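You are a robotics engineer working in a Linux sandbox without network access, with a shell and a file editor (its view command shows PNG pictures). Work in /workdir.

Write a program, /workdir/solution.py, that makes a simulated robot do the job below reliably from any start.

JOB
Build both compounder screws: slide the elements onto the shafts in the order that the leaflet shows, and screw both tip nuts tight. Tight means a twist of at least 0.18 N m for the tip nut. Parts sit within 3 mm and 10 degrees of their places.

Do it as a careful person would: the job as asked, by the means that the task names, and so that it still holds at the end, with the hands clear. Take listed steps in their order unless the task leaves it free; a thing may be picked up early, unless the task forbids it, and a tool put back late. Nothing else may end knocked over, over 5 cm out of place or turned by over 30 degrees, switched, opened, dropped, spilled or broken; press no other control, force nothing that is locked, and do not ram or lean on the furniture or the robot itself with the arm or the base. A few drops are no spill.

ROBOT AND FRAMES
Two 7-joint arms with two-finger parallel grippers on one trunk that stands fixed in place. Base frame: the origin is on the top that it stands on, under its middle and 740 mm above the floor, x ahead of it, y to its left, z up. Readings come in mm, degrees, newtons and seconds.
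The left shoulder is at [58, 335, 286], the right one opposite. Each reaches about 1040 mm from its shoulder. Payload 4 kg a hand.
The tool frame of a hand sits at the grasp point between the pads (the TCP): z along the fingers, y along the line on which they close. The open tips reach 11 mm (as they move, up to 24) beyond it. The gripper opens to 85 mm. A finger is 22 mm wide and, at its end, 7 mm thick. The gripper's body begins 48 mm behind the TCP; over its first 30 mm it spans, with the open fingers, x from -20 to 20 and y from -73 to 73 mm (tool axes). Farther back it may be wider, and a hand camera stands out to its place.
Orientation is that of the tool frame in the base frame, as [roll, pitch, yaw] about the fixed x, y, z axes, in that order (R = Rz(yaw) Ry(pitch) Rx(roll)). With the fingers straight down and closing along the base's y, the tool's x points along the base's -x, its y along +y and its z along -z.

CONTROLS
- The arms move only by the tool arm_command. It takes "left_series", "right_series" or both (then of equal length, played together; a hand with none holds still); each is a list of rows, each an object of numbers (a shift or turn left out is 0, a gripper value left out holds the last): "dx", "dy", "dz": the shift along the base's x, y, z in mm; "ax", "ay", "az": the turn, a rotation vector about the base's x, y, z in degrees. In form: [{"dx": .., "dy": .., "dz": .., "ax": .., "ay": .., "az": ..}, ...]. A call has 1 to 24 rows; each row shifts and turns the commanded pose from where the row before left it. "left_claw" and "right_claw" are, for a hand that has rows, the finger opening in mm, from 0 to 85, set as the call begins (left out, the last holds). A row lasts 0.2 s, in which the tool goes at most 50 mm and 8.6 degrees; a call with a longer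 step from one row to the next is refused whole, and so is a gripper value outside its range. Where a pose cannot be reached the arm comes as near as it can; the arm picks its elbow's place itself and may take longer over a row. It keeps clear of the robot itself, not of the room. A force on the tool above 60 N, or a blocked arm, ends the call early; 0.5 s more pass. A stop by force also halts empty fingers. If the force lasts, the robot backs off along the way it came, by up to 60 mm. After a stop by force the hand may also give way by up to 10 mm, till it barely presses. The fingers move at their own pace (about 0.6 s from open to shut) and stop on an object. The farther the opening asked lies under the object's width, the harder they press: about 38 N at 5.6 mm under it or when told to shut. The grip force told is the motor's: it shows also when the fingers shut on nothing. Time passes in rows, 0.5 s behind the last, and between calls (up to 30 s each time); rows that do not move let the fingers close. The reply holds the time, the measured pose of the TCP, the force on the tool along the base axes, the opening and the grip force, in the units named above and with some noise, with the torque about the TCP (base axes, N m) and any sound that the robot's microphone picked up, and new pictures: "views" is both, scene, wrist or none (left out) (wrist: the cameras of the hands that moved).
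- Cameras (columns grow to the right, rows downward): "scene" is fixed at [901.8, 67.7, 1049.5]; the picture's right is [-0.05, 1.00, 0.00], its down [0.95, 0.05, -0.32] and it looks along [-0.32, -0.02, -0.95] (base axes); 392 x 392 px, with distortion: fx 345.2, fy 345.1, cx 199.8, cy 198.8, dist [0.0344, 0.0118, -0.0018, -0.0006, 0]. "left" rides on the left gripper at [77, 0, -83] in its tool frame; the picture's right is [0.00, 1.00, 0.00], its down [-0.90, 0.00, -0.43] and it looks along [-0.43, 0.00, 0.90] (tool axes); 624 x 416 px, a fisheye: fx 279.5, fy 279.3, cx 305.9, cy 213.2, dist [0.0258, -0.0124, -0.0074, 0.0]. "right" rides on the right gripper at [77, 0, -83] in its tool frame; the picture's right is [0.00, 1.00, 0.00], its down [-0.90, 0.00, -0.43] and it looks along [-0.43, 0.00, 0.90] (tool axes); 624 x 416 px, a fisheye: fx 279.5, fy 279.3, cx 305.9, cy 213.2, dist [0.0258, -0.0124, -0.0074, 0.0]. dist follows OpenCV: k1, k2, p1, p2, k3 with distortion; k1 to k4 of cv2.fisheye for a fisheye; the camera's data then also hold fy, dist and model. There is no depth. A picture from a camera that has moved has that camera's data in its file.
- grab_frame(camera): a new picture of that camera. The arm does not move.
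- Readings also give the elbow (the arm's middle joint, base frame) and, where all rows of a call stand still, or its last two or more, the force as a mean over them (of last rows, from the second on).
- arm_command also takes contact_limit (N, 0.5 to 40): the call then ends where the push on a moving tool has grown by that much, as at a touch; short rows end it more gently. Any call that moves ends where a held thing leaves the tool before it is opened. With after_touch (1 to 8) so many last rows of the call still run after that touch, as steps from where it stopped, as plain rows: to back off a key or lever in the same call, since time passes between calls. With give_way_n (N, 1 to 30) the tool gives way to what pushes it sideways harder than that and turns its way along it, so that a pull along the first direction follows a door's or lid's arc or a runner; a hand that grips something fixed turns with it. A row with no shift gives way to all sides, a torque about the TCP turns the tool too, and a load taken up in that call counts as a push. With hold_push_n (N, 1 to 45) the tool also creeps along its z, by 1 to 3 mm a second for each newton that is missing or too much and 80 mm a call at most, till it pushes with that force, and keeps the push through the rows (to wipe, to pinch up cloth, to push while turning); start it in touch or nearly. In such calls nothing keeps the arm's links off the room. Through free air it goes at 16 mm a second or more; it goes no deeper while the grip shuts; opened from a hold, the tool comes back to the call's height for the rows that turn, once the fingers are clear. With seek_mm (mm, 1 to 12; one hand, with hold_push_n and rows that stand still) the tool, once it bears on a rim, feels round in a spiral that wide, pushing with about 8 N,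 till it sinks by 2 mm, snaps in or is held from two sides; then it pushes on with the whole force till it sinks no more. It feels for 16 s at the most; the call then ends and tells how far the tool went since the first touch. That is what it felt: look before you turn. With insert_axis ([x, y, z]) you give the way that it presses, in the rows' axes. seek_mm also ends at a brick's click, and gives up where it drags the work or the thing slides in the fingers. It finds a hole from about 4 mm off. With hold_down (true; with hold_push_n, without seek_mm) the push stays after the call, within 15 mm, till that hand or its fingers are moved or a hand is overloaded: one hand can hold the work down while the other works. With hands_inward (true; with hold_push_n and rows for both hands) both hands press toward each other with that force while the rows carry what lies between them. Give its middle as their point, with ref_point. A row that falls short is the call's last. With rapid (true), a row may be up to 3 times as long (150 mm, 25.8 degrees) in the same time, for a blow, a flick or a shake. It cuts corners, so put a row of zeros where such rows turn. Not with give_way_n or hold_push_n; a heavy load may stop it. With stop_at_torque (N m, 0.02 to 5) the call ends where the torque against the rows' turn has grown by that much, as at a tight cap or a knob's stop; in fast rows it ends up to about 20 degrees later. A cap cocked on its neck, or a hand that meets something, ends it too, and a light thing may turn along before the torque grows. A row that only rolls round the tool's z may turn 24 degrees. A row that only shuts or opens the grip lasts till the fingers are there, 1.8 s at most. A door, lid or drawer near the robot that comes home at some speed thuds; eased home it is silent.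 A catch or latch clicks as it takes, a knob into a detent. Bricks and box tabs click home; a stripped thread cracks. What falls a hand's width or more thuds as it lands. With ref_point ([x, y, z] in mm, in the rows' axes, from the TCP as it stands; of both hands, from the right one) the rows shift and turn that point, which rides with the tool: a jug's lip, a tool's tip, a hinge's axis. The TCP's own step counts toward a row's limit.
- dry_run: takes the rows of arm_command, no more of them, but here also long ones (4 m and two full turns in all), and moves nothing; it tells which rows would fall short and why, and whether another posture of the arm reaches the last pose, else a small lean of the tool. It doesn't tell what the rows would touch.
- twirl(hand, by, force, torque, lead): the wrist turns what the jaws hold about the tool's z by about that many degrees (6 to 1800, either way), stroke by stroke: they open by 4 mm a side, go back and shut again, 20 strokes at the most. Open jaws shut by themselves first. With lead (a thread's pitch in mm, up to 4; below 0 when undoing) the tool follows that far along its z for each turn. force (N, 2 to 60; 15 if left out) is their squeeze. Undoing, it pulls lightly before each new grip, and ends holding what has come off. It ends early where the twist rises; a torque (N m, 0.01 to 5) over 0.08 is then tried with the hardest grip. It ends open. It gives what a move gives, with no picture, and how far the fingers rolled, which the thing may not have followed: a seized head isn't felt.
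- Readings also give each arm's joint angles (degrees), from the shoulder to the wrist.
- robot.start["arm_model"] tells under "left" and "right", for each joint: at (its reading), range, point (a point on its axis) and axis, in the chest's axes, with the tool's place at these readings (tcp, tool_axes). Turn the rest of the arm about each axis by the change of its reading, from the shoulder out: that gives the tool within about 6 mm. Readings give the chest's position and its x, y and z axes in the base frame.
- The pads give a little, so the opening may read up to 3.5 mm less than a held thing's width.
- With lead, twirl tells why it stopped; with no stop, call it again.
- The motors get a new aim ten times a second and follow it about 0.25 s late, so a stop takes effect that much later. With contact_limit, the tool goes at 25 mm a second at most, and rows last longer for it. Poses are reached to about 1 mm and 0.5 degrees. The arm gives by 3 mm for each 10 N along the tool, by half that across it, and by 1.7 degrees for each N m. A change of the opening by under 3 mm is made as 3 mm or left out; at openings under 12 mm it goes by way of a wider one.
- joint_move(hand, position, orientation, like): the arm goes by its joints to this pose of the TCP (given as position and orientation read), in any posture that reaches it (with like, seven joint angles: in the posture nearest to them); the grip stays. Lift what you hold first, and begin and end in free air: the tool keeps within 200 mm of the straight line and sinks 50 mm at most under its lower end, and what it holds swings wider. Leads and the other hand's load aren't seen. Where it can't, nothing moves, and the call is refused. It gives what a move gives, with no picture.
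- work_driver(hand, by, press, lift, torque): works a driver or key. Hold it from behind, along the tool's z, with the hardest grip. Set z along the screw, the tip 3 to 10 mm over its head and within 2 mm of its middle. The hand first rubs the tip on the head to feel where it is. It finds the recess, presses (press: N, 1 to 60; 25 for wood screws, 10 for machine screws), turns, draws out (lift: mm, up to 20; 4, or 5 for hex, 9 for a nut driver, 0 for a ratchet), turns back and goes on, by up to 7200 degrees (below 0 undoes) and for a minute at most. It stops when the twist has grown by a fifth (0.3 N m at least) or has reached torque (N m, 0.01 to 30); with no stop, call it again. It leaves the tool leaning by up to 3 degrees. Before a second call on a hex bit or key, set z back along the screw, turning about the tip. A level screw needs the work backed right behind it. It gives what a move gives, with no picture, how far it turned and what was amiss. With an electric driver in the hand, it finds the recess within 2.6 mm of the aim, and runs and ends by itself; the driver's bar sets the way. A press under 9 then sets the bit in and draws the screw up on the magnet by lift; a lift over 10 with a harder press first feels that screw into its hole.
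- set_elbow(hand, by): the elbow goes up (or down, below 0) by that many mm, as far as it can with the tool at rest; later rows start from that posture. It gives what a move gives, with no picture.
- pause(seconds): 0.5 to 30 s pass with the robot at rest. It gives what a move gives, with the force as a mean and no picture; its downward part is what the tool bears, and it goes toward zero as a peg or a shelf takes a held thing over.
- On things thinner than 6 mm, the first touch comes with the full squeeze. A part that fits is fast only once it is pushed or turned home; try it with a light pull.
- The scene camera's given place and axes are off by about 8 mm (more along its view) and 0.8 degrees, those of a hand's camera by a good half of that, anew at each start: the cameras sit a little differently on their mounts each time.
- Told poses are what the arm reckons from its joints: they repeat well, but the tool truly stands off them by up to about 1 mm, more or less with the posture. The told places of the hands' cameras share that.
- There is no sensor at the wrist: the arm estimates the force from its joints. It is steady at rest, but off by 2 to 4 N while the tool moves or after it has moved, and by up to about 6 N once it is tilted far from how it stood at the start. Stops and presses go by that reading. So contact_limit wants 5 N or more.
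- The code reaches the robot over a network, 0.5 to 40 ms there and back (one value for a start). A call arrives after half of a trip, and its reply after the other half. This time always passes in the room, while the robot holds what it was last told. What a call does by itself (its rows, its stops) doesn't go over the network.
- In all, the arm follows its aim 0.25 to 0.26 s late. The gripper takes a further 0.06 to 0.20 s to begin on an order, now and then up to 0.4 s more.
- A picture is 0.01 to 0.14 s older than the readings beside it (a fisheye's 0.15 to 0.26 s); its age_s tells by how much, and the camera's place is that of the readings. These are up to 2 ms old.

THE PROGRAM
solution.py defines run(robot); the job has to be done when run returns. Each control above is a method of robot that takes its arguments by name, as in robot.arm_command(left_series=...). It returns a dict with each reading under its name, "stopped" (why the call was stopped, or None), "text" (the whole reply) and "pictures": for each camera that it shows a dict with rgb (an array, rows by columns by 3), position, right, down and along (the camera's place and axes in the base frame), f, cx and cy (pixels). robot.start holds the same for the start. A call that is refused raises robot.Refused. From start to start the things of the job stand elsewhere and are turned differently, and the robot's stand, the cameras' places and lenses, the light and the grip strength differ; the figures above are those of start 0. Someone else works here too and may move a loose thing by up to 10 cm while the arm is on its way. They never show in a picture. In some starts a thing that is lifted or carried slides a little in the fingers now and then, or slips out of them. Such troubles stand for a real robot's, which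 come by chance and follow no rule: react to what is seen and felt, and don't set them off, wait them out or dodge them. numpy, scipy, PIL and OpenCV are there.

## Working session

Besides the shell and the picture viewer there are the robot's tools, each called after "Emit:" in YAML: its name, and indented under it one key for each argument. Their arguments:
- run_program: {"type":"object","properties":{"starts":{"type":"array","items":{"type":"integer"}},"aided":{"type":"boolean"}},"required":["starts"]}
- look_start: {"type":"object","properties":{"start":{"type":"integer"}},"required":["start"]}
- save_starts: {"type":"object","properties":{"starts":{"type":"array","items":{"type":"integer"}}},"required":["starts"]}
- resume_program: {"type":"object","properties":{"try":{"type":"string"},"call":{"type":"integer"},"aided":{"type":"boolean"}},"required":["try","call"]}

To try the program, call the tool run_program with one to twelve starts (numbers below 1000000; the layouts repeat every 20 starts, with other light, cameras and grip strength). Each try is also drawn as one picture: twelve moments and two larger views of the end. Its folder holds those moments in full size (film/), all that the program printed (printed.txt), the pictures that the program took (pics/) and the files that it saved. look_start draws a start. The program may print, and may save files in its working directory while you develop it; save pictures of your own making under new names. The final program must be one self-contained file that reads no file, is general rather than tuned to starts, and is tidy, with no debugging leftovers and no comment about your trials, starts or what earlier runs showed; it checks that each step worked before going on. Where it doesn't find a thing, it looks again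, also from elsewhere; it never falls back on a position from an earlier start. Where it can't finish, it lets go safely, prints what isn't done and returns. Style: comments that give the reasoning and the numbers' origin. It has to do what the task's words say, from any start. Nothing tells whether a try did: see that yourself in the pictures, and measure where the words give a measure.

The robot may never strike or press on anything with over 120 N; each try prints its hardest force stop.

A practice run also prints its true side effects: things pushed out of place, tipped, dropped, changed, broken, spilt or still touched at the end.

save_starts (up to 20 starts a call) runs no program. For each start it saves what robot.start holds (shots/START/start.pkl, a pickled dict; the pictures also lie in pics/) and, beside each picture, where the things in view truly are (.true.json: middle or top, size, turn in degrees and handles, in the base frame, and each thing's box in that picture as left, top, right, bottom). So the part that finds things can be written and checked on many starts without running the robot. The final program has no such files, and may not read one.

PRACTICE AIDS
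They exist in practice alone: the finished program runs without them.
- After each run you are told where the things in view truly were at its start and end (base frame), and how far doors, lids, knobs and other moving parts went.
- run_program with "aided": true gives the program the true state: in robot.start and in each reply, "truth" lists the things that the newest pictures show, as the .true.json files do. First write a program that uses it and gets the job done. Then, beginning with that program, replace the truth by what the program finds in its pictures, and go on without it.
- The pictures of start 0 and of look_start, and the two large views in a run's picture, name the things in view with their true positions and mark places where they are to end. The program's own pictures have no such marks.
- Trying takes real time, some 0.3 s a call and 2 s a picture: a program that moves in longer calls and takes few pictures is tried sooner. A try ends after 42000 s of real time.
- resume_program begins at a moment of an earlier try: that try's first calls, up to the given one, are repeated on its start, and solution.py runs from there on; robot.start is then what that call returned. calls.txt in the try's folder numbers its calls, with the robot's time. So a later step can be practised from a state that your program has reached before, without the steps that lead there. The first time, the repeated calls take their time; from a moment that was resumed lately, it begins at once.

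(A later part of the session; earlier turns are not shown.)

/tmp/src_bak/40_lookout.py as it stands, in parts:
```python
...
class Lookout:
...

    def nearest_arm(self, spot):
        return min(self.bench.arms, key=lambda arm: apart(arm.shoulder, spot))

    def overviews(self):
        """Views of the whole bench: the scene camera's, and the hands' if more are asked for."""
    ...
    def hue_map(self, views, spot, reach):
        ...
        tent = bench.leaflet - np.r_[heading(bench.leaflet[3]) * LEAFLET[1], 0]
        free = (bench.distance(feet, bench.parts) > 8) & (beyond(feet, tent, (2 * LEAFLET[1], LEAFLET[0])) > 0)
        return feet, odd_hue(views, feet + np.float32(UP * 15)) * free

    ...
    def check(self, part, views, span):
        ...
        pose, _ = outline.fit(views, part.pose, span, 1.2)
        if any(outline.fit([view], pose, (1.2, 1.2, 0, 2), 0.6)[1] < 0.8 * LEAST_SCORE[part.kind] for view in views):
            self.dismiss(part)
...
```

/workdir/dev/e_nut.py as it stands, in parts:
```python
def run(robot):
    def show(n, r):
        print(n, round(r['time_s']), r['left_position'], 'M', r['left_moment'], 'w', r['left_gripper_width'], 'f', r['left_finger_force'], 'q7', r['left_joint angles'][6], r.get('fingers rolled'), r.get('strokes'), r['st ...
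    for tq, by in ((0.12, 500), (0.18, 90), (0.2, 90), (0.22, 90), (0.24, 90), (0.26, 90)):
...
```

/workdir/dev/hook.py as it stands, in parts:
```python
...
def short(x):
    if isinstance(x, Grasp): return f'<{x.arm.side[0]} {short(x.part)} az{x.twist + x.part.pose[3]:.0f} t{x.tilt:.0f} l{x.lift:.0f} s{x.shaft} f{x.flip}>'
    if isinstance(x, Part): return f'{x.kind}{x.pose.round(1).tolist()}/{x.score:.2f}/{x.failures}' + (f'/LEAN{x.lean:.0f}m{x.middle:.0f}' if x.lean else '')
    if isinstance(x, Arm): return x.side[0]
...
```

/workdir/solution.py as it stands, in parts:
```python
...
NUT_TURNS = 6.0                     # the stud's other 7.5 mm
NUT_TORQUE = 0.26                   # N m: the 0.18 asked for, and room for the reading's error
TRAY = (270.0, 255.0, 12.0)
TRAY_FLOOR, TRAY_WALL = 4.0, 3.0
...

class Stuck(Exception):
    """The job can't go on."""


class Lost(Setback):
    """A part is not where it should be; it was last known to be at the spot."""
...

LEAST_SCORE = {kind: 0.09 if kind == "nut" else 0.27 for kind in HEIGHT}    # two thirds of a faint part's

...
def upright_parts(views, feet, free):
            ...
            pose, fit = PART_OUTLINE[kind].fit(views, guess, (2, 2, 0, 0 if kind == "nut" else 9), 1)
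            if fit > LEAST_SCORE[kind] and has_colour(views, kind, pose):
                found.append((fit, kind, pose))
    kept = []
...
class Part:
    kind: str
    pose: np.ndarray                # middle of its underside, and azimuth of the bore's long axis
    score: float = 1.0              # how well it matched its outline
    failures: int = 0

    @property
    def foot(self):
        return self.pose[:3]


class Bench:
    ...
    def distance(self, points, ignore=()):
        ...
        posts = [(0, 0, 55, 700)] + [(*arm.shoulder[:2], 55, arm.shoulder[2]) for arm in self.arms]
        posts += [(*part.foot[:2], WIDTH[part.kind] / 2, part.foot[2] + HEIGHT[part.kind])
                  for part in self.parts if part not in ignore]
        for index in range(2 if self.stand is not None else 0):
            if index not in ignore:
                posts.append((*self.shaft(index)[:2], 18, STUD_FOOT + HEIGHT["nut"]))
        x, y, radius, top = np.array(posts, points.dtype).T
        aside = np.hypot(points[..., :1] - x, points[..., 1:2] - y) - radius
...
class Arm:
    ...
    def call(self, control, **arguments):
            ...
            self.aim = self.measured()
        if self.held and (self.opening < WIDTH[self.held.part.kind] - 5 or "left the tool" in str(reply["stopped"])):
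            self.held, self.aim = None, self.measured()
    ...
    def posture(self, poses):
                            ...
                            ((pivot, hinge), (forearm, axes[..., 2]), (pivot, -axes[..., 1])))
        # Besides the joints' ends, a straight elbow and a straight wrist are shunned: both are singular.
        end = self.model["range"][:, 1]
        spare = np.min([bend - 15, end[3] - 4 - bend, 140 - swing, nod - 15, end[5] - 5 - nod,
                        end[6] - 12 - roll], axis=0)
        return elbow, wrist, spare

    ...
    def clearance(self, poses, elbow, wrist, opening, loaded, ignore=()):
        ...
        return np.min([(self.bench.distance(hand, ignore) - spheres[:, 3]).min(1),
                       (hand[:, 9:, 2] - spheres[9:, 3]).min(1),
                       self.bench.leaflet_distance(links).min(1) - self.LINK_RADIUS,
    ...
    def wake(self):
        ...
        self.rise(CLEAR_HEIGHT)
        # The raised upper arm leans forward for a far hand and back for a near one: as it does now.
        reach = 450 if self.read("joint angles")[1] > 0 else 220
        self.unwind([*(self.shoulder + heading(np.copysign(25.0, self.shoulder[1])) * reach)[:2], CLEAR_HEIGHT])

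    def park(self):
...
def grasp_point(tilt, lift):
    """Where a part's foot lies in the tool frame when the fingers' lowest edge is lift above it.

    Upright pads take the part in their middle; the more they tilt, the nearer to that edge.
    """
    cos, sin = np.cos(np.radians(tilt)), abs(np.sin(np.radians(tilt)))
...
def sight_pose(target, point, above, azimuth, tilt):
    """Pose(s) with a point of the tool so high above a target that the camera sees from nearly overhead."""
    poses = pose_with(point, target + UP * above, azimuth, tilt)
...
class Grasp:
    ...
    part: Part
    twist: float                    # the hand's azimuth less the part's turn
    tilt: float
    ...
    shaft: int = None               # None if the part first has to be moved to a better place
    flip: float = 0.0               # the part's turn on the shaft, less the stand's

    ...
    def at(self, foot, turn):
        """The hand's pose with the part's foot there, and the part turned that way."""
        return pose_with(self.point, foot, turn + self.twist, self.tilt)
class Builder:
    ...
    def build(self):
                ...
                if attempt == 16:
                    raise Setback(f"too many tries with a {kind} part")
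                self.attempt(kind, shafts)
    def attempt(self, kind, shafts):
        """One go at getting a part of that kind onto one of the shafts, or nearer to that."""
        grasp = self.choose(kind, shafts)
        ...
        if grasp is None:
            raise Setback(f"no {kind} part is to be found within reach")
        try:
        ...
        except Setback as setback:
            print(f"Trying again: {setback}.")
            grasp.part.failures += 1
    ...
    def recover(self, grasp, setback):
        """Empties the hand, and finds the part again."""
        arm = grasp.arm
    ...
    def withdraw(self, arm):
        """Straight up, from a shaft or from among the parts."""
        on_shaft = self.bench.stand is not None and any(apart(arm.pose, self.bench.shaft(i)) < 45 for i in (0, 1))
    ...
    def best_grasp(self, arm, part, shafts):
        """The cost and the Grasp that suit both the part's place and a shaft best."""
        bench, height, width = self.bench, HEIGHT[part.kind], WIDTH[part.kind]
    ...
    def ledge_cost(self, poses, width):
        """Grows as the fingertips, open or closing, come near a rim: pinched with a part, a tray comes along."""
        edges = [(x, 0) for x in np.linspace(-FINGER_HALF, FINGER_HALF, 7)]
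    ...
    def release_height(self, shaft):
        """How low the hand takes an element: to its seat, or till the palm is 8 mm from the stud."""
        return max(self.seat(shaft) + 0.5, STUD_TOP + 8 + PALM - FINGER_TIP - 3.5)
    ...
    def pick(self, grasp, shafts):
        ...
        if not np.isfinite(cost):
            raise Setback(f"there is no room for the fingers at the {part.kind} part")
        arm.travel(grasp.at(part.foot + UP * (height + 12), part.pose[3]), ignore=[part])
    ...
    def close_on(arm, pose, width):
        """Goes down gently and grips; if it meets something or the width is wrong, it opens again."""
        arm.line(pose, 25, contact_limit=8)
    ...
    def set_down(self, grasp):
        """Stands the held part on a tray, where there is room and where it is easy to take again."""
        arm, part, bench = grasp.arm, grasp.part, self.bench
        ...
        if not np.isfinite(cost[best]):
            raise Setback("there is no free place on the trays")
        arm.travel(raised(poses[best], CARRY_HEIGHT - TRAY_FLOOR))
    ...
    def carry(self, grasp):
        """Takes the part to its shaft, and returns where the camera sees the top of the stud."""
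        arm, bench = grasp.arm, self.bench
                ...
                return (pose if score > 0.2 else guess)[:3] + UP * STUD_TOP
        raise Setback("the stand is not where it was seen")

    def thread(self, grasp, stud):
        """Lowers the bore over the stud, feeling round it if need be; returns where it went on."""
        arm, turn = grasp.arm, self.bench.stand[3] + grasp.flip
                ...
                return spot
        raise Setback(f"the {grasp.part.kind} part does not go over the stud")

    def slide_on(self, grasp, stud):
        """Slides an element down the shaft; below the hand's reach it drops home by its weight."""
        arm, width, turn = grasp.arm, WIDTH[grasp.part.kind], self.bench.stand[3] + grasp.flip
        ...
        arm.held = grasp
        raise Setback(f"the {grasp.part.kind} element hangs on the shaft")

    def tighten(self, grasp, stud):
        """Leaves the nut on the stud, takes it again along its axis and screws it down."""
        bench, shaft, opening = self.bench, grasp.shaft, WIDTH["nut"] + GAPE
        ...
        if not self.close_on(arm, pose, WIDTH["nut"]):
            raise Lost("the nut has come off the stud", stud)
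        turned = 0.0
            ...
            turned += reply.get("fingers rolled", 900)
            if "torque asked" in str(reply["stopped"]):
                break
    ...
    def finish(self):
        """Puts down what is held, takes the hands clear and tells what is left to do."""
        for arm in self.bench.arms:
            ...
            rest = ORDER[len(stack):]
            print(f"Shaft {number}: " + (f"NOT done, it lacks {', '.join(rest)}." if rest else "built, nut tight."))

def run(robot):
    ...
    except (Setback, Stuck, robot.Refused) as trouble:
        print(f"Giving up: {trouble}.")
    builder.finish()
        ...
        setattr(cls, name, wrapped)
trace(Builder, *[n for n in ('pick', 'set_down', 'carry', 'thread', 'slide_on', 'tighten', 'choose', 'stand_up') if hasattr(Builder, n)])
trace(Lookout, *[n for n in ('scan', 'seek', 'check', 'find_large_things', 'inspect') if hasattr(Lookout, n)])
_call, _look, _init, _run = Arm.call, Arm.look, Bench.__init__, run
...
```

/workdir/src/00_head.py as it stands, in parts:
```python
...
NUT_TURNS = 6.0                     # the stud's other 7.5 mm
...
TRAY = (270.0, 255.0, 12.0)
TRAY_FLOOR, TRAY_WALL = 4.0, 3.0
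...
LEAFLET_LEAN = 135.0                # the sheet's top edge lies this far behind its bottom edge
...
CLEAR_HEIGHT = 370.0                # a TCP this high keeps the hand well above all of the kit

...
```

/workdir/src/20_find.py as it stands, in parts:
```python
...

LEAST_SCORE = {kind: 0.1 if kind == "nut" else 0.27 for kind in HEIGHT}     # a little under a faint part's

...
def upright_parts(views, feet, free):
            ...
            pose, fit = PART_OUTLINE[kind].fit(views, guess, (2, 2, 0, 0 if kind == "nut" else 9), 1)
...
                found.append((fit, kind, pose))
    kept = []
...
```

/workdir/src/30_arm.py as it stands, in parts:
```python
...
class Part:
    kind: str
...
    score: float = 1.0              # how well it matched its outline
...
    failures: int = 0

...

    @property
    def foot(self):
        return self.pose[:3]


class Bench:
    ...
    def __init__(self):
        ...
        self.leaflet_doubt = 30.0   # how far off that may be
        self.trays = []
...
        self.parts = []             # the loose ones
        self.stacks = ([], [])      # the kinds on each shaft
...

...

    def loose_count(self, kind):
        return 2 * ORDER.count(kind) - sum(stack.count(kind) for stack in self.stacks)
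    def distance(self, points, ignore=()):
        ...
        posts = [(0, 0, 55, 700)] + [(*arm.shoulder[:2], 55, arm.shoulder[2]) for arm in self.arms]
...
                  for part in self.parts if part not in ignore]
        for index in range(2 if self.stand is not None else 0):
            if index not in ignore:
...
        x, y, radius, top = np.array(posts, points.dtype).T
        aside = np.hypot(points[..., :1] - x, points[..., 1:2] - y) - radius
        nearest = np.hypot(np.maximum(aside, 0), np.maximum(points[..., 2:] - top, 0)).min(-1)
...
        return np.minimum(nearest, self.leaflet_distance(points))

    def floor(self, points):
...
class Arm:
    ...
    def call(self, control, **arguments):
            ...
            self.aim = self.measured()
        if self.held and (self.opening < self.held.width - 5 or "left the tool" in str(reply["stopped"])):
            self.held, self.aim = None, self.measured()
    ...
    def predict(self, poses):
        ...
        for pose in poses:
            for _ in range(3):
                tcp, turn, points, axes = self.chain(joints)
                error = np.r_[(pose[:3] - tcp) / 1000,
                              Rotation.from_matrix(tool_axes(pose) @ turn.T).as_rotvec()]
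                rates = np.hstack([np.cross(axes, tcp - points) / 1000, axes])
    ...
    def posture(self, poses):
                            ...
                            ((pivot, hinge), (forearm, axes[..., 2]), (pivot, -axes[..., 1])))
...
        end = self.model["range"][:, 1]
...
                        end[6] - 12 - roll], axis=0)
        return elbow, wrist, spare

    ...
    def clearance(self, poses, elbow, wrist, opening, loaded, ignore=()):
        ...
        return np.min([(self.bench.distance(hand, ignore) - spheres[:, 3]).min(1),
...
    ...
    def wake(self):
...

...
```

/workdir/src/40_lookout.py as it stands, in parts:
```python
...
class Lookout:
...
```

```bash
cd /workdir && cp -r src /tmp/src_bak && python - <<'E'
import sys; sys.path.insert(0,'dev')
from ed import sub
# ---- head
sub('00_head', '''NUT_TORQUE = 0.26                   # N m: the 0.18 asked for, and room for the reading's error
''', '''NUT_TORQUE = 0.18                   # N m, as the job asks
''')
sub('00_head', '''class Stuck(Exception):
    """The job can't go on."""


''', '')
sub('00_head', '''CLEAR_HEIGHT =''', '''WORK_AREA = (1200.0, 600.0)         # round the trays; it stops 100 mm short of the bench's ends
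CLEAR_HEIGHT =''')
# ---- find
sub('20_find', '''0.09 if kind == "nut" else 0.27 for kind in HEIGHT}    # two thirds of a faint part's''', '''0.1 if kind == "nut" else 0.27 for kind in HEIGHT}     # a little under a faint part's''')
sub('20_find', '''            if fit > LEAST_SCORE[kind] and has_colour(views, kind, pose):
''', '''            if (fit > LEAST_SCORE[kind] and has_colour(views, kind, pose)
                    and (kind != "nut" or stands_out(views, kind, pose[:3]) > 0.035)):
''')
# ---- arm
sub('30_arm', '''    pose: np.ndarray                # middle of its underside, and azimuth of the bore's long axis
    score: float = 1.0              # how well it matched its outline
    failures: int = 0

    @property
    def foot(self):
        return self.pose[:3]
''', '''    pose: np.ndarray                # the ground under it, and azimuth of its bore's long axis or of its lean
    score: float = 1.0              # how well it matched its outline
    lean: float = 0.0
    middle: float = None            # how high the middle of its body lies over the ground
    failures: int = 0

    def __post_init__(self):
        self.middle = self.middle if self.lean else BODY[self.kind] / 2
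        self.radius = np.hypot(WIDTH[self.kind], HEIGHT[self.kind] * bool(self.lean)) / 2
        self.height = self.middle + self.radius if self.lean else HEIGHT[self.kind]

    @property
    def foot(self):
        return self.pose[:3]
''')
sub('30_arm', '''        self.trays = []
''', '''        self.trays = []
        self.area = None            # middle of the work area, azimuth of the bench's length
''')
sub('30_arm', '''    def loose_count(''', '''    def seat(self, index):
        """The height at which a shaft's next part is to sit."""
        return COLLAR_TOP + sum(HEIGHT[kind] for kind in self.stacks[index])

    def loose_count(''')
sub('30_arm', '''        posts += [(*part.foot[:2], WIDTH[part.kind] / 2, part.foot[2] + HEIGHT[part.kind])
''', '''        posts += [(*part.foot[:2], part.radius, part.foot[2] + part.height)
''')
sub('30_arm', '''                posts.append((*self.shaft(index)[:2], 18, STUD_FOOT + HEIGHT["nut"]))
''', '''                posts += [(*self.shaft(index)[:2], *size) for size in ((18, self.seat(index)), (10, STUD_TOP))]
''')
sub('30_arm', '''        return np.minimum(nearest, self.leaflet_distance(points))
''', '''        if self.area is not None:   # what stands beyond the bench's ends is given 100 mm of height
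            inside = -beyond(points, self.area, (WORK_AREA[0] + 150, np.inf))
            nearest = np.minimum(nearest, np.hypot(inside.clip(0), (points[..., 2] - 100).clip(0)))
        return np.minimum(nearest, self.leaflet_distance(points))
''')
sub('30_arm', '''        # Besides the joints' ends, a straight elbow and a straight wrist are shunned: both are singular.
        end = self.model["range"][:, 1]
        spare = np.min([bend - 15, end[3] - 4 - bend, 140 - swing, nod - 15, end[5] - 5 - nod,
                        end[6] - 12 - roll], axis=0)
''', '''        lean = np.degrees(np.arccos(line[:, 2]) - np.arctan2(rise, along))
        # Besides the joints' ends, singular postures are shunned: an upright upper arm, a straight elbow or wrist.
        end = self.model["range"][:, 1]
        spare = np.min([2 * (lean - 8), bend - 15, end[3] - 4 - bend, 140 - swing, nod - 15, end[5] - 5 - nod,
                        end[6] - 12 - roll], axis=0)
''')
sub('30_arm', '''(hand[:, 9:, 2] - spheres[9:, 3]).min(1),''', '''(hand[:, 9:, 2] - spheres[9:, 3]).min(1) - TRAY[2],''')
sub('30_arm', '''(self.opening < WIDTH[self.held.part.kind] - 5 or''', '''(self.opening < self.held.width - 5 or''')
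sub('30_arm', '''        # The raised upper arm leans forward for a far hand and back for a near one: as it does now.
        reach = 450 if self.read("joint angles")[1] > 0 else 220
        self.unwind([*(self.shoulder + heading(np.copysign(25.0, self.shoulder[1])) * reach)[:2], CLEAR_HEIGHT])
''', '''        # An upper arm that leans back is first raised over a near hand; it then swings straight forward.
        for reach in (480,) if self.read("joint angles")[1] > 0 else (220, 480):
            self.unwind([*(self.shoulder + heading(np.copysign(25.0, self.shoulder[1])) * reach)[:2], CLEAR_HEIGHT])
''')
sub('30_arm', '''        for _ in range(3):
            poses = self.steps(self.route''', '''        for _ in range(3):
            if self.read("joint angles")[1] < 0:
                self.wake()
            poses = self.steps(self.route''')
# ---- lookout
sub('40_look', '''bear out
''', '''bear out
        self.inspected = []         # spots that turned out to hold no part
''')
sub('40_look', '''            if len(bench.trays) == 2:
''', '''            if len(bench.trays) == 2:
                bench.area = np.r_[np.mean(bench.trays, 0)[:3], bearing(bench.trays[1] - bench.trays[0])]
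''')
sub('40_look', '''        free = (bench.distance(feet, bench.parts) > 8) & (beyond(feet, tent, (2 * LEAFLET[1], LEAFLET[0])) > 0)
''', '''        free = ((bench.distance(feet, bench.parts) > 8) & (beyond(feet, bench.area, WORK_AREA) < 0)
                & (beyond(feet, tent, (2 * LEAFLET[1], LEAFLET[0])) > 0))
''')
s = open('src/40_lookout.py').read()
a, b = s.index('    def seek('), s.index('    def check(')
s = s[:a] + '''    def seek(self, kind, spot=None):
        """Looks for a missing part of that kind: round the spot first, then farther and farther off."""
        def found():
            sure = [part for part in bench.parts if part.kind == kind and part.failures < 2]
            return (len(sure) >= bench.loose_count(kind)
                    or any(all(apart(part.pose, old.pose) > 15 for old in known) for part in sure))

        bench, sites = self.bench, list(self.sites())
        if spot is not None:
            sites, self.inspected = [spot * [1, 1, 0]] + sorted(sites, key=lambda site: apart(site, spot)), []
        known = [part for part in bench.parts if part.kind == kind and part.failures < 2]
        for site in sites:
            views = self.look_at(site, 270, 4, (0, 30))
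            if len(views) < 2:
                continue
            self.scan(views, site, 200)
            if found() or any(self.inspect(kind, foot) for foot in self.suspects(views, kind, site)):
                return

    def look_at(self, target, distance, count, slant):
        """Views by the nearer hand, and by the other one too if that can't get all round the target."""
        views = []
        for arm in sorted(self.bench.arms, key=lambda arm: apart(arm.shoulder, target)):
            if len(views) < count - 1:
                views += arm.look_round(target, distance, count - len(views), slant)
        return views

    def suspects(self, views, kind, spot):
        """The two likeliest places round a spot for a tipped part: patches of its colour with edges in them."""
        feet, hue = self.hue_map(views, spot, 200)
        for part in self.bench.parts:
            hue[apart(feet, part.foot) < 30] *= part.failures > 1
        rated = [(any_pose(views, kind, foot)[1] + min(stands_out(views, kind, foot), 0.15), foot)
                 for foot in peaks(feet, hue, 0.4) if all(apart(foot, old) > 12 for old in self.inspected)
                 and has_colour(views, kind, np.r_[foot + UP * (20 - HEIGHT[kind]) * (kind != "nut"), 0])]
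        return [foot for rating, foot in sorted(rated, key=lambda one: -one[0])[:2] if rating > 0.17]

    def inspect(self, kind, foot):
        """Looks aslant from all sides, so as to see a tipped part's ends; returns whether there is one."""
        bench = self.bench
        bench.parts = [part for part in bench.parts if apart(part.foot, foot) > 20]
        views = self.look_at(foot + UP * 15, 190, 6, (25, 45))
        pose, score = any_pose(views, kind, foot) if len(views) > 1 else (None, 0)
        if score < (0.14 if kind == "nut" else 0.17):       # a little under a faint part's
            self.inspected.append(foot)
            return False
        ground, upright = float(bench.floor(pose[:3])), pose[4] < 7
        bench.parts.append(Part(kind, np.r_[pose[:2], ground, pose[3] + upright * pose[5]],
                                max(score, LEAST_SCORE[kind]), 0.0 if upright else pose[4], pose[2] - ground))
        return True

''' + s[b:]
s = s.replace('''    def nearest_arm(self, spot):
        return min(self.bench.arms, key=lambda arm: apart(arm.shoulder, spot))

''', '').replace('pose[4] < 7', 'abs(pose[4]) < 7').replace('0.8 * LEAST', '0.75 * LEAST')
open('src/40_lookout.py', 'w').write(s)
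E
cat > src/50_build.py <<'E'


# ---------------------------------------------------------------- the job

SQUEEZE = 8.0                       # an opening this far under a part's width gives the full grip
GAPE = 12.0                         # and this far over it leaves 6 mm to either side
LEAST_LIFT = 3.5                    # the fingertips stay so high over the ground
CARRY_HEIGHT = 62.0                 # a part's foot this high passes well over the other parts
TILTS = np.arange(-35.0, 61, 5)     # beyond these the camera or the wrist comes too near the bench


def grasp_point(tilt, lift):
    """Where a part's foot lies in the tool frame when the fingers' lowest edge is lift above it.

    Upright pads take the part in their middle; the more they tilt, the nearer to that edge.
    """
    cos, sin = np.cos(np.radians(tilt)), abs(np.sin(np.radians(tilt)))
    inset = np.maximum(2, FINGER_HALF - abs(tilt) / 4.5)
    x = (inset * cos - lift * sin - FINGER_HALF) * np.copysign(1, tilt)
    return np.stack([x, 0 * x, FINGER_TIP + inset * sin + lift * cos], -1)


def sight_pose(target, point, above, azimuth, tilt):
    """Pose(s) with a point of the tool so high above a target that the camera sees from nearly overhead."""
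    poses = pose_with(point, target + UP * above, azimuth, tilt)
    camera = poses[..., :3] + tool_axes(poses) @ CAMERA_PLACE - target
    # Straight down lies well inside the picture, and clear of the fingers, at tilts of -6 to 20 degrees.
    ahead = camera[..., 2] * np.tan(np.radians(np.clip(tilt, -6, 20) - tilt))
    poses[..., :3] += heading(azimuth) * (ahead - (camera * heading(azimuth)).sum(-1))[..., None]
    return poses


def grip_width(part, twist):
    """How wide a part is between the jaws: one that lies can also be taken by its ends."""
    return np.where(bool(part.lean) & (abs(wrap(twist, 180)) > 45), HEIGHT[part.kind], WIDTH[part.kind])


def lean_cost(part, twist, tilting):
    """Grows with the lean that a held part keeps when the hand tilts; under 45 degrees it falls upright."""
    lean = part.lean - tilting * np.cos(np.radians(twist if part.lean else 0 * twist))
    # An element is the same either way up.
    return (wrap(lean, 360 if part.kind == "nut" else 180) / (20 if part.lean else 0.1)) ** 2


@dataclass
class Grasp:
    arm: Arm
    part: Part
    twist: float                    # the hand's azimuth less the part's turn
    tilt: float
    lift: float
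    shaft: int = None               # None if the part first has to be stood in a better place
    flip: float = 0.0               # the part's turn on the shaft, less the stand's

    @property
    def point(self):
        return grasp_point(self.tilt, self.lift)

    @property
    def width(self):
        return float(grip_width(self.part, self.twist))

    def at(self, foot, turn):
        """The hand's pose with the part's foot there, and the part turned that way."""
        return pose_with(self.point, foot, turn + self.twist, self.tilt)


class Builder:
    def __init__(self, robot):
        self.robot, self.bench = robot, Bench()
        self.bench.arms = [Arm(robot, self.bench, side) for side in ("left", "right")]
        self.lookout = Lookout(robot, self.bench)
        self.tight = [False, False]

    def build(self):
        bench = self.bench
        for arm in bench.arms:
            arm.wake()
        for arm in bench.arms:
            arm.park()
        self.lookout.survey()
        for level, kind in enumerate(ORDER):
            for attempt in itertools.count():
                shafts = [index for index, stack in enumerate(bench.stacks) if len(stack) == level]
                if not shafts:
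                    break
                if attempt == 24:
                    raise Setback(f"too many tries with a {kind} part")
                self.attempt(kind, shafts)

    def attempt(self, kind, shafts):
        """One go at getting a part of that kind onto one of the shafts, or nearer to that."""
        grasp = self.choose(kind, shafts)
        if grasp is None or grasp.part.failures > 1:
            self.lookout.seek(kind, grasp and grasp.part.foot)
            grasp = self.choose(kind, shafts)
        if grasp is None:
            raise Setback(f"no {kind} part is to be found within reach")
        try:
            grasp = self.pick(grasp, shafts)
            if grasp.shaft is None:
                self.set_down(grasp)
                return
            stud = self.thread(grasp, self.carry(grasp))
            if kind == "nut":
                self.tighten(grasp, stud)
            else:
                self.slide_on(grasp, stud)
        except Setback as setback:
            print(f"Trying again: {setback}.")
            grasp.part.failures += 1
            self.recover(grasp, setback)

    def recover(self, grasp, setback):
        """Empties the hand, and finds the part again."""
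        bench, shaft = self.bench, grasp.shaft
        spot = setback.spot if isinstance(setback, Lost) else None
        try:
            self.withdraw(bench.working)
            if spot is not None and shaft is not None and apart(spot, bench.shaft(shaft)) < 30:
                with contextlib.suppress(Setback):
                    spot = None if self.search_shaft(grasp.part.kind, shaft) else spot
            if bench.working.held:
                self.set_down(bench.working.held)
        except Lost as lost:
            spot = lost.spot
        self.withdraw(bench.working)
        if spot is not None:
            self.lookout.seek(grasp.part.kind, spot)

    def withdraw(self, arm):
        """Straight up, from a shaft or from among the parts."""
        on_shaft = self.bench.stand is not None and any(apart(arm.pose, self.bench.shaft(i)) < 30 for i in (0, 1))
        arm.rise(STUD_TOP + 65 if on_shaft else CARRY_HEIGHT + 26)

    # Choosing a grasp

    def choose(self, kind, shafts):
        choices = [self.best_grasp(arm, part, shafts)
                   for arm in self.bench.arms for part in self.bench.parts if part.kind == kind]
        cost, grasp = min(choices, key=lambda choice: choice[0], default=(np.inf, None))
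        return grasp if np.isfinite(cost) else None

    def best_grasp(self, arm, part, shafts):
        """The cost and the Grasp that suit both the part's place and a shaft best."""
        bench, opening = self.bench, WIDTH[part.kind] + GAPE
        # The fingertips stay just above the ground, or else above a tray's rim or the plate.
        lifts = np.maximum([0, TRAY[2] + 2, PLATE[2] + 2] - part.foot[2], LEAST_LIFT)
        by_ends = part.kind != "nut" and abs(part.lean - 90) < 10
        twists = np.arange(0, 360, 10 if not part.lean else 90 if by_ends else 180)
        twist, tilt, lift = lattice(twists, TILTS if part.lean else TILTS[1:-1:2], lifts).T
        azimuth, point = part.pose[3] + twist, grasp_point(tilt, lift)
        poses = pose_with(point, part.foot, azimuth, tilt)
        above = raised(poses, 60) if part.lean else sight_pose(part.foot + UP * part.height, point, 40, azimuth, tilt)
        bite = part.middle + BODY[part.kind] / 2 * abs(np.cos(np.radians(part.lean))) - lift
        cost = (arm.strain(poses, opening, ignore=[part]) + arm.strain(above, opening, ignore=[part])
                + self.ledge_cost(poses, grip_width(part, twist))
                + lean_cost(part, twist, TILTS[:, None] - tilt).min(0)
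                + np.where(bite > 1.5, 12 * np.exp(-bite / 4), np.inf) + np.maximum(tilt / 60, -tilt / 15)
                + abs(wrap(azimuth - arm.pose[3])) / 400 + (arm is not bench.working)
                + apart(part.foot, arm.shoulder) / 500 - 2 * part.score / LEAST_SCORE[part.kind]
                + part.failures * arm.random.uniform(3, 6, len(poses)))     # after a failure, try it another way
        choices = [(cost + 8, None, 0.0)]
        flips = () if part.lean else range(0, 360, 90 if part.kind == "nut" else 180)
        for shaft, flip in itertools.product(shafts, flips):
            turned, total = twist + bench.stand[3] + flip, cost.copy()
            for there in (sight_pose(bench.shaft(shaft, STUD_TOP), point, 30, turned, tilt),
                          pose_with(point, bench.shaft(shaft, STUD_TOP + 40), turned, tilt),
                          pose_with(point, bench.shaft(shaft, self.release_height(shaft)), turned, tilt)):
                able = np.isfinite(total)
                total[able] += arm.strain(there[able], opening, True, [shaft])
            choices.append((total, shaft, flip))
        total, shaft, flip = min(choices, key=lambda choice: choice[0].min())
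        best = np.argmin(total)
        return total[best], Grasp(arm, part, twist[best], tilt[best], lift[best], shaft, flip)

    def ledge_cost(self, poses, widths):
        """Grows as the fingertips, open or closing, come near a rim: pinched with a part, a tray comes along."""
        edges = [(x, 0) for x in np.linspace(-FINGER_HALF, FINGER_HALF, 7)]
        edges += itertools.product((-FINGER_HALF, FINGER_HALF), (4, 8, 12))
        tips = np.array([(x, side * y, FINGER_TIP - back) for x, back in edges for side in (-1, 1)
                         for y in np.linspace(0.1, GAPE / 2 + 8, 6)])
        tips = tips + np.sign(tips) * [0, 0.5, 0] * widths[:, None, None]
        gap = self.bench.ledge_distance(poses[:, None, :3] + tips @ tool_axes(poses).swapaxes(1, 2)).min(1)
        return np.where(gap > 1.8, 3 * np.exp(-gap / 2), np.inf)

    def release_height(self, shaft):
        """How low the hand takes an element: to its seat, or till the palm is 8 mm from the stud."""
        return max(self.bench.seat(shaft) + 0.5, STUD_TOP + 8 + PALM - FINGER_TIP - LEAST_LIFT)

    def easiest(self, cost_of):
        """The arm and the index of the least of the costs that each arm has for some choices."""
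        costs = np.array([cost_of(arm) + 2 * (arm is not self.bench.working) for arm in self.bench.arms])
        if not np.isfinite(costs.min()):
            raise Setback("no hand can get at the shaft")
        index, best = np.unravel_index(np.argmin(costs), costs.shape)
        return self.bench.arms[index], best

    # Handling a part

    def pick(self, grasp, shafts):
        arm, part = grasp.arm, grasp.part
        if part.lean:
            arm.travel(grasp.at(part.foot + UP * (part.height + 12), part.pose[3]), grasp.width + GAPE)
        else:
            grasp = self.approach(grasp, shafts)
        if not self.close_on(arm, grasp.at(part.foot, part.pose[3]), grasp.width, 3 if part.lean else 1.3):
            self.lookout.dismiss(part)
        self.bench.parts.remove(part)
        arm.held = grasp
        arm.line(raised(arm.pose, CARRY_HEIGHT - part.foot[2]))
        return grasp

    def approach(self, grasp, shafts):
        """Looks at an upright part twice on the way down, since it may be moved; returns the final Grasp."""
        arm, part, lookout = grasp.arm, grasp.part, self.lookout
        arm.travel(sight_pose(part.foot + UP * part.height, grasp.point, 40, part.pose[3] + grasp.twist, grasp.tilt),
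                   grasp.width + GAPE)
        views = [arm.look()]
        lookout.follow_trays(views, part.foot, [((8, 8, 0, 3), 1.5)])
        lookout.check(part, views, (12, 12, 0, 90))
        cost, grasp = self.best_grasp(arm, part, shafts)
        if not np.isfinite(cost):
            raise Setback(f"there is no room for the fingers at the {part.kind} part")
        arm.travel(grasp.at(part.foot + UP * (part.height + 12), part.pose[3]), ignore=[part])
        azimuth = part.pose[3] + grasp.twist
        lookout.check(part, views + [arm.look()], (1.5, 1.5, 0, 5))
        return replace(grasp, twist=azimuth - part.pose[3])

    @staticmethod
    def close_on(arm, pose, width, tolerance):
        """Goes down gently and grips; if it meets something or the width is wrong, it opens again."""
        arm.line(pose, 25, contact_limit=8)
        if arm.pose[2] < pose[2] + 2 and abs(arm.grip(width - SQUEEZE) - width + 0.4) < tolerance:
            return True
        arm.grip(width + GAPE)
        return False

    def set_down(self, grasp):
        """Stands the held part on a tray, where there is room and where it is easy to take again."""
        arm, part, bench = grasp.arm, grasp.part, self.bench
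        self.withdraw(arm)
        inside = lattice(np.linspace(-92, 92, 9), np.linspace(-85, 85, 9), [TRAY_FLOOR])
        spots = np.vstack([place(inside, tray) for tray in bench.trays])
        cost = (20 * np.exp(-bench.distance(spots) / 15) + ((apart(spots, arm.shoulder) - 470) / 150) ** 2
                + apart(spots, arm.pose) / 300)
        index, azimuth, tilt = lattice(np.argsort(cost)[:24], np.arange(0, 360, 15),
                                       TILTS if part.lean else [grasp.tilt]).T
        spots, middle = spots[index.astype(int)], grasp_point(grasp.tilt, grasp.lift - part.middle)
        poses = pose_with(middle, spots + UP * BODY[part.kind] / 2, azimuth, tilt)
        cost = (cost[index.astype(int)] + lean_cost(part, grasp.twist, tilt - grasp.tilt)
                + sum(arm.strain(raised(poses, by), grasp.width + GAPE, True) for by in (5, CARRY_HEIGHT))
                + (abs(wrap(azimuth - arm.pose[3])) + abs(tilt - grasp.tilt)) / 300)
        best = np.argmin(cost)
        if not np.isfinite(cost[best]):
            raise Setback("there is no free place on the trays")
        arm.travel(raised(poses[best], CARRY_HEIGHT))
        arm.line(raised(poses[best], 35))
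        if not arm.line(raised(poses[best], -1), 15, contact_limit=6):
            arm.line(raised(arm.pose, 1))
        arm.held = None
        arm.grip(grasp.width + GAPE)
        self.withdraw(arm)
        if part.lean:
            self.lookout.seek(part.kind, spots[best])
        else:
            part.pose = np.r_[spots[best], azimuth[best] - grasp.twist]
            bench.parts.append(part)

    def carry(self, grasp):
        """Takes the part to its shaft, and returns where the camera sees the top of the stud."""
        arm, bench = grasp.arm, self.bench
        for _ in range(3):
            stud, turn = bench.shaft(grasp.shaft, STUD_TOP), bench.stand[3] + grasp.flip
            arm.travel(sight_pose(stud, grasp.point, 30, turn + grasp.twist, grasp.tilt))
            views = [arm.look()]
            if self.lookout.follow_stand(views) and apart(bench.shaft(grasp.shaft), stud) < 10:
                guess = np.r_[bench.shaft(grasp.shaft), 0]
                pose, score = STUD_OUTLINE.fit(views, guess, (2.4, 2.4, 0, 0), 0.6)
                return (pose if score > 0.2 else guess)[:3] + UP * STUD_TOP
        raise Setback("the stand is not where it was seen")

    def thread(self, grasp, stud):
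        """Lowers the bore over the stud, feeling round it if need be; returns where it went on."""
        def sink_at(offset):
            top = grasp.at(stud + offset, turn)
            if apart(top, arm.pose) > 0.8 or arm.pose[2] < top[2] + 9:
                arm.line(raised(arm.pose, 7), 40)
                arm.line(raised(top, arm.pose[2] - top[2]))
            # A nut goes on by 4.5 mm before its thread bites; an element goes on freely by 17 mm.
            arm.line(raised(top, -6.5 if grasp.part.kind == "nut" else -9), 8, contact_limit=6)
            return top[2] - arm.pose[2]

        arm, turn = grasp.arm, self.bench.stand[3] + grasp.flip
        arm.travel(grasp.at(stud + UP * 14, turn), ignore=[grasp.shaft])
        if sink_at(0) > 2.8:
            return stud
        # The part may have slid down in the fingers: a touch beside its bore tells how far.
        beside = min(sink_at(heading(arm.pose[3] + 90) * 7), 0)
        for offset in np.c_[np.vstack([[0, 0], ring(1.3, 6), ring(2.6, 10)]), np.zeros(17)]:
            if sink_at(offset) > beside + 2.8:
                return stud + offset
        raise Setback(f"the {grasp.part.kind} part does not go over the stud")

    def slide_on(self, grasp, stud):
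        """Slides an element down the shaft; below the hand's reach it drops home by its weight."""
        arm, width, turn = grasp.arm, grasp.width, self.bench.stand[3] + grasp.flip
        axis, top = stud * [1, 1, 0], self.bench.seat(grasp.shaft) + grasp.part.height
        arm.held = None             # on the shaft it can't get lost
        # The bore has 4 degrees of play on the flats. One that hangs on them is turned to and fro.
        for wiggle in (0, 0, 6, -6, 12, -12):
            low = grasp.at(axis + UP * self.release_height(grasp.shaft), turn + wiggle)
            if wiggle:
                arm.line(raised(low, arm.pose[2] + 3 - low[2]))
            if not arm.line(low, 20, contact_limit=10):
                arm.line(low, 20, contact_limit=10)
            arm.grip(width + GAPE)
            # The fingers as a gauge: closed 2.5 mm above a seated element's top, they must meet nothing.
            arm.rise(grasp.at(axis + UP * (top + 2.5 - grasp.lift), turn)[2])
            if arm.grip(width - SQUEEZE) < width - SQUEEZE + 2:
                self.bench.stacks[grasp.shaft].append(grasp.part.kind)
                arm.grip(width + GAPE)
                self.withdraw(arm)
                return
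        arm.held = grasp
        raise Setback(f"the {grasp.part.kind} element hangs on the shaft")

    def search_shaft(self, kind, shaft):
        """Feels for a part that slipped over a shaft, and returns whether it is there.

        One that hangs on the stud is taken; one that slid home counts as placed.
        """
        bench, width = self.bench, WIDTH[kind]
        azimuth, tilt = lattice(np.arange(0, 360, 10), TILTS).T
        # Only a hand that leans away from the shaft gets down to the lowest seats.
        over, hung, home = (pose_with(grasp_point(tilt, LEAST_LIFT), bench.shaft(shaft, height), azimuth, tilt)
                            for height in (STUD_TOP + 45, STUD_FOOT, bench.seat(shaft) + HEIGHT[kind] - 16))
        arm, best = self.easiest(lambda arm: abs(tilt) / 60 + sum(arm.strain(poses, width + 2 * GAPE)
                                                                  for poses in (over, hung, home)))
        arm.travel(over[best], width + 2 * GAPE)
        if self.close_on(arm, hung[best], width, 3):
            arm.held = Grasp(arm, Part(kind, np.r_[bench.shaft(shaft), 0]), azimuth[best], tilt[best], LEAST_LIFT)
        elif kind != "nut" and self.close_on(arm, home[best], width, 3):
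            bench.stacks[shaft].append(kind)
            arm.grip(width + GAPE)
        else:
            return False
        return True

    def tighten(self, grasp, stud):
        """Leaves the nut on the stud, takes it again along its axis and screws it down."""
        shaft, opening = grasp.shaft, grasp.width + GAPE
        grasp.arm.held = None
        grasp.arm.grip(opening)
        self.withdraw(grasp.arm)
        foot, point, azimuth = stud - UP * NUT_ENTRY, grasp_point(0.0, 1.5), np.arange(0.0, 360, 10)
        poses, sights = pose_with(point, foot, azimuth, 0.0), sight_pose(foot, point, 45, azimuth, 0.0)
        arm, best = self.easiest(lambda arm: arm.strain(poses, opening, ignore=[shaft]) + arm.strain(sights, opening)
                                 + abs(wrap(azimuth - bearing(stud - arm.shoulder))) / 200)
        arm.travel(sights[best], opening)
        seen, _ = PART_OUTLINE["nut"].fit([arm.look()], np.r_[foot, 0], (3, 3, 0, 0), 0.8)
        pose = pose_with(point, seen[:3], azimuth[best], 0.0)
        arm.travel(raised(pose, 40), ignore=[shaft])
        if not self.close_on(arm, pose, grasp.width, 1.3):
            raise Lost("the nut has come off the stud", stud)
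        self.bench.stacks[shaft].append("nut")
        self.tight[shaft] = self.screw_down(arm)
        arm.grip(opening)
        self.withdraw(arm)
        arm.unwind(arm.pose[:3])

    @staticmethod
    def screw_down(arm):
        """Returns whether the twist rose to the torque asked for, and only near the thread's end."""
        turned = 0.0
        for _ in range(6):
            reply = arm.call("twirl", hand=arm.side, by=900, force=20, torque=NUT_TORQUE, lead=NUT_PITCH)
            turned += reply.get("fingers rolled", 0)
            if "torque asked" in str(reply["stopped"]) and turned > (NUT_TURNS - 1.5) * 360:
                # A short last stroke covers the reading's error; a weak grip slips before it ends.
                reply = arm.call("twirl", hand=arm.side, by=40, force=20, torque=1.5 * NUT_TORQUE, lead=NUT_PITCH)
                return True
            if turned > (NUT_TURNS + 2) * 360:
                break
        return False

    def finish(self):
        """Puts down what is held, takes the hands clear and tells what is left to do."""
        for arm in self.bench.arms:
            with contextlib.suppress(Setback, self.robot.Refused):
                if arm.held:
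                    self.set_down(arm.held)
            with contextlib.suppress(Setback, self.robot.Refused):
                if arm.held:
                    arm.line(raised(arm.pose, FINGER_TIP - arm.pose[2]), 20, contact_limit=6)
                    arm.held = None
                    arm.grip(arm.opening + GAPE)
        with contextlib.suppress(Setback, self.robot.Refused):
            if self.bench.working:
                self.withdraw(self.bench.working)
                self.bench.working.park()
        for number, (stack, tight) in enumerate(zip(self.bench.stacks, self.tight), 1):
            rest = ORDER[len(stack):]
            state = f"it lacks {', '.join(rest)}" if rest else "its nut did not come tight"
            print(f"Shaft {number}: " + ("built, nut tight." if tight else f"NOT done, {state}."))


def run(robot):
    builder = Builder(robot)
    try:
        builder.build()
    except (Setback, robot.Refused) as trouble:
        print(f"Giving up: {trouble}.")
    builder.finish()
E
sed -i 's/                reply = arm.call("twirl", hand=arm.side, by=40/                arm.call("twirl", hand=arm.side, by=40/' src/50_build.py
sed -i "s/'choose', 'stand_up')/'choose', 'search_shaft')/; s/'find_large_things', 'inspect')/'find_large_things', 'inspect', 'suspects')/; s|/{x.failures}'|/{x.failures}' + (f'/LEAN{x.lean:.0f}m{x.middle:.0f}' if x.lean else '')|" dev/hook.py
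cat > dev/t_x.py <<'E'
from t_blob import *
for i, c in enumerate(C):
    if i % 2 != int(sys.argv[1]): continue
    b, lo, t = setup(c); b.area = np.r_[np.mean(b.trays, 0)[:3], bearing(b.trays[1] - b.trays[0])]
    V = [pview(p) for p in c['far']]
    feet, hue = lo.hue_map(V, t, 60)
    f = [(round(float(s), 2), k) for s, k, p in upright_parts(V, feet, hue > .3) if apart(p, t) < 25]
    if f: print(i, c['t2']['name'][:5], c['t2']['tilt'], f)
E
bash par.sh dev/t_x.py; python -m pyflakes <(cat src/*.py) 2>&1 | head
```

```text
6 tip n 133 [(0.11, 'nut')]
8 long  90 [(0.1, 'nut')]
10 tip n 133 [(0.1, 'nut')]
14 long  90 [(0.1, 'nut')]
20 tip n 133 [(0.1, 'nut')]
26 long  90 [(0.11, 'nut')]
3 tip n 133 [(0.1, 'nut')]
9 tooth 36 [(0.31, 'toothed')]
11 long  90 [(0.11, 'nut')]
21 long  90 [(0.12, 'nut')]
python3.13: No module named pyflakes
```

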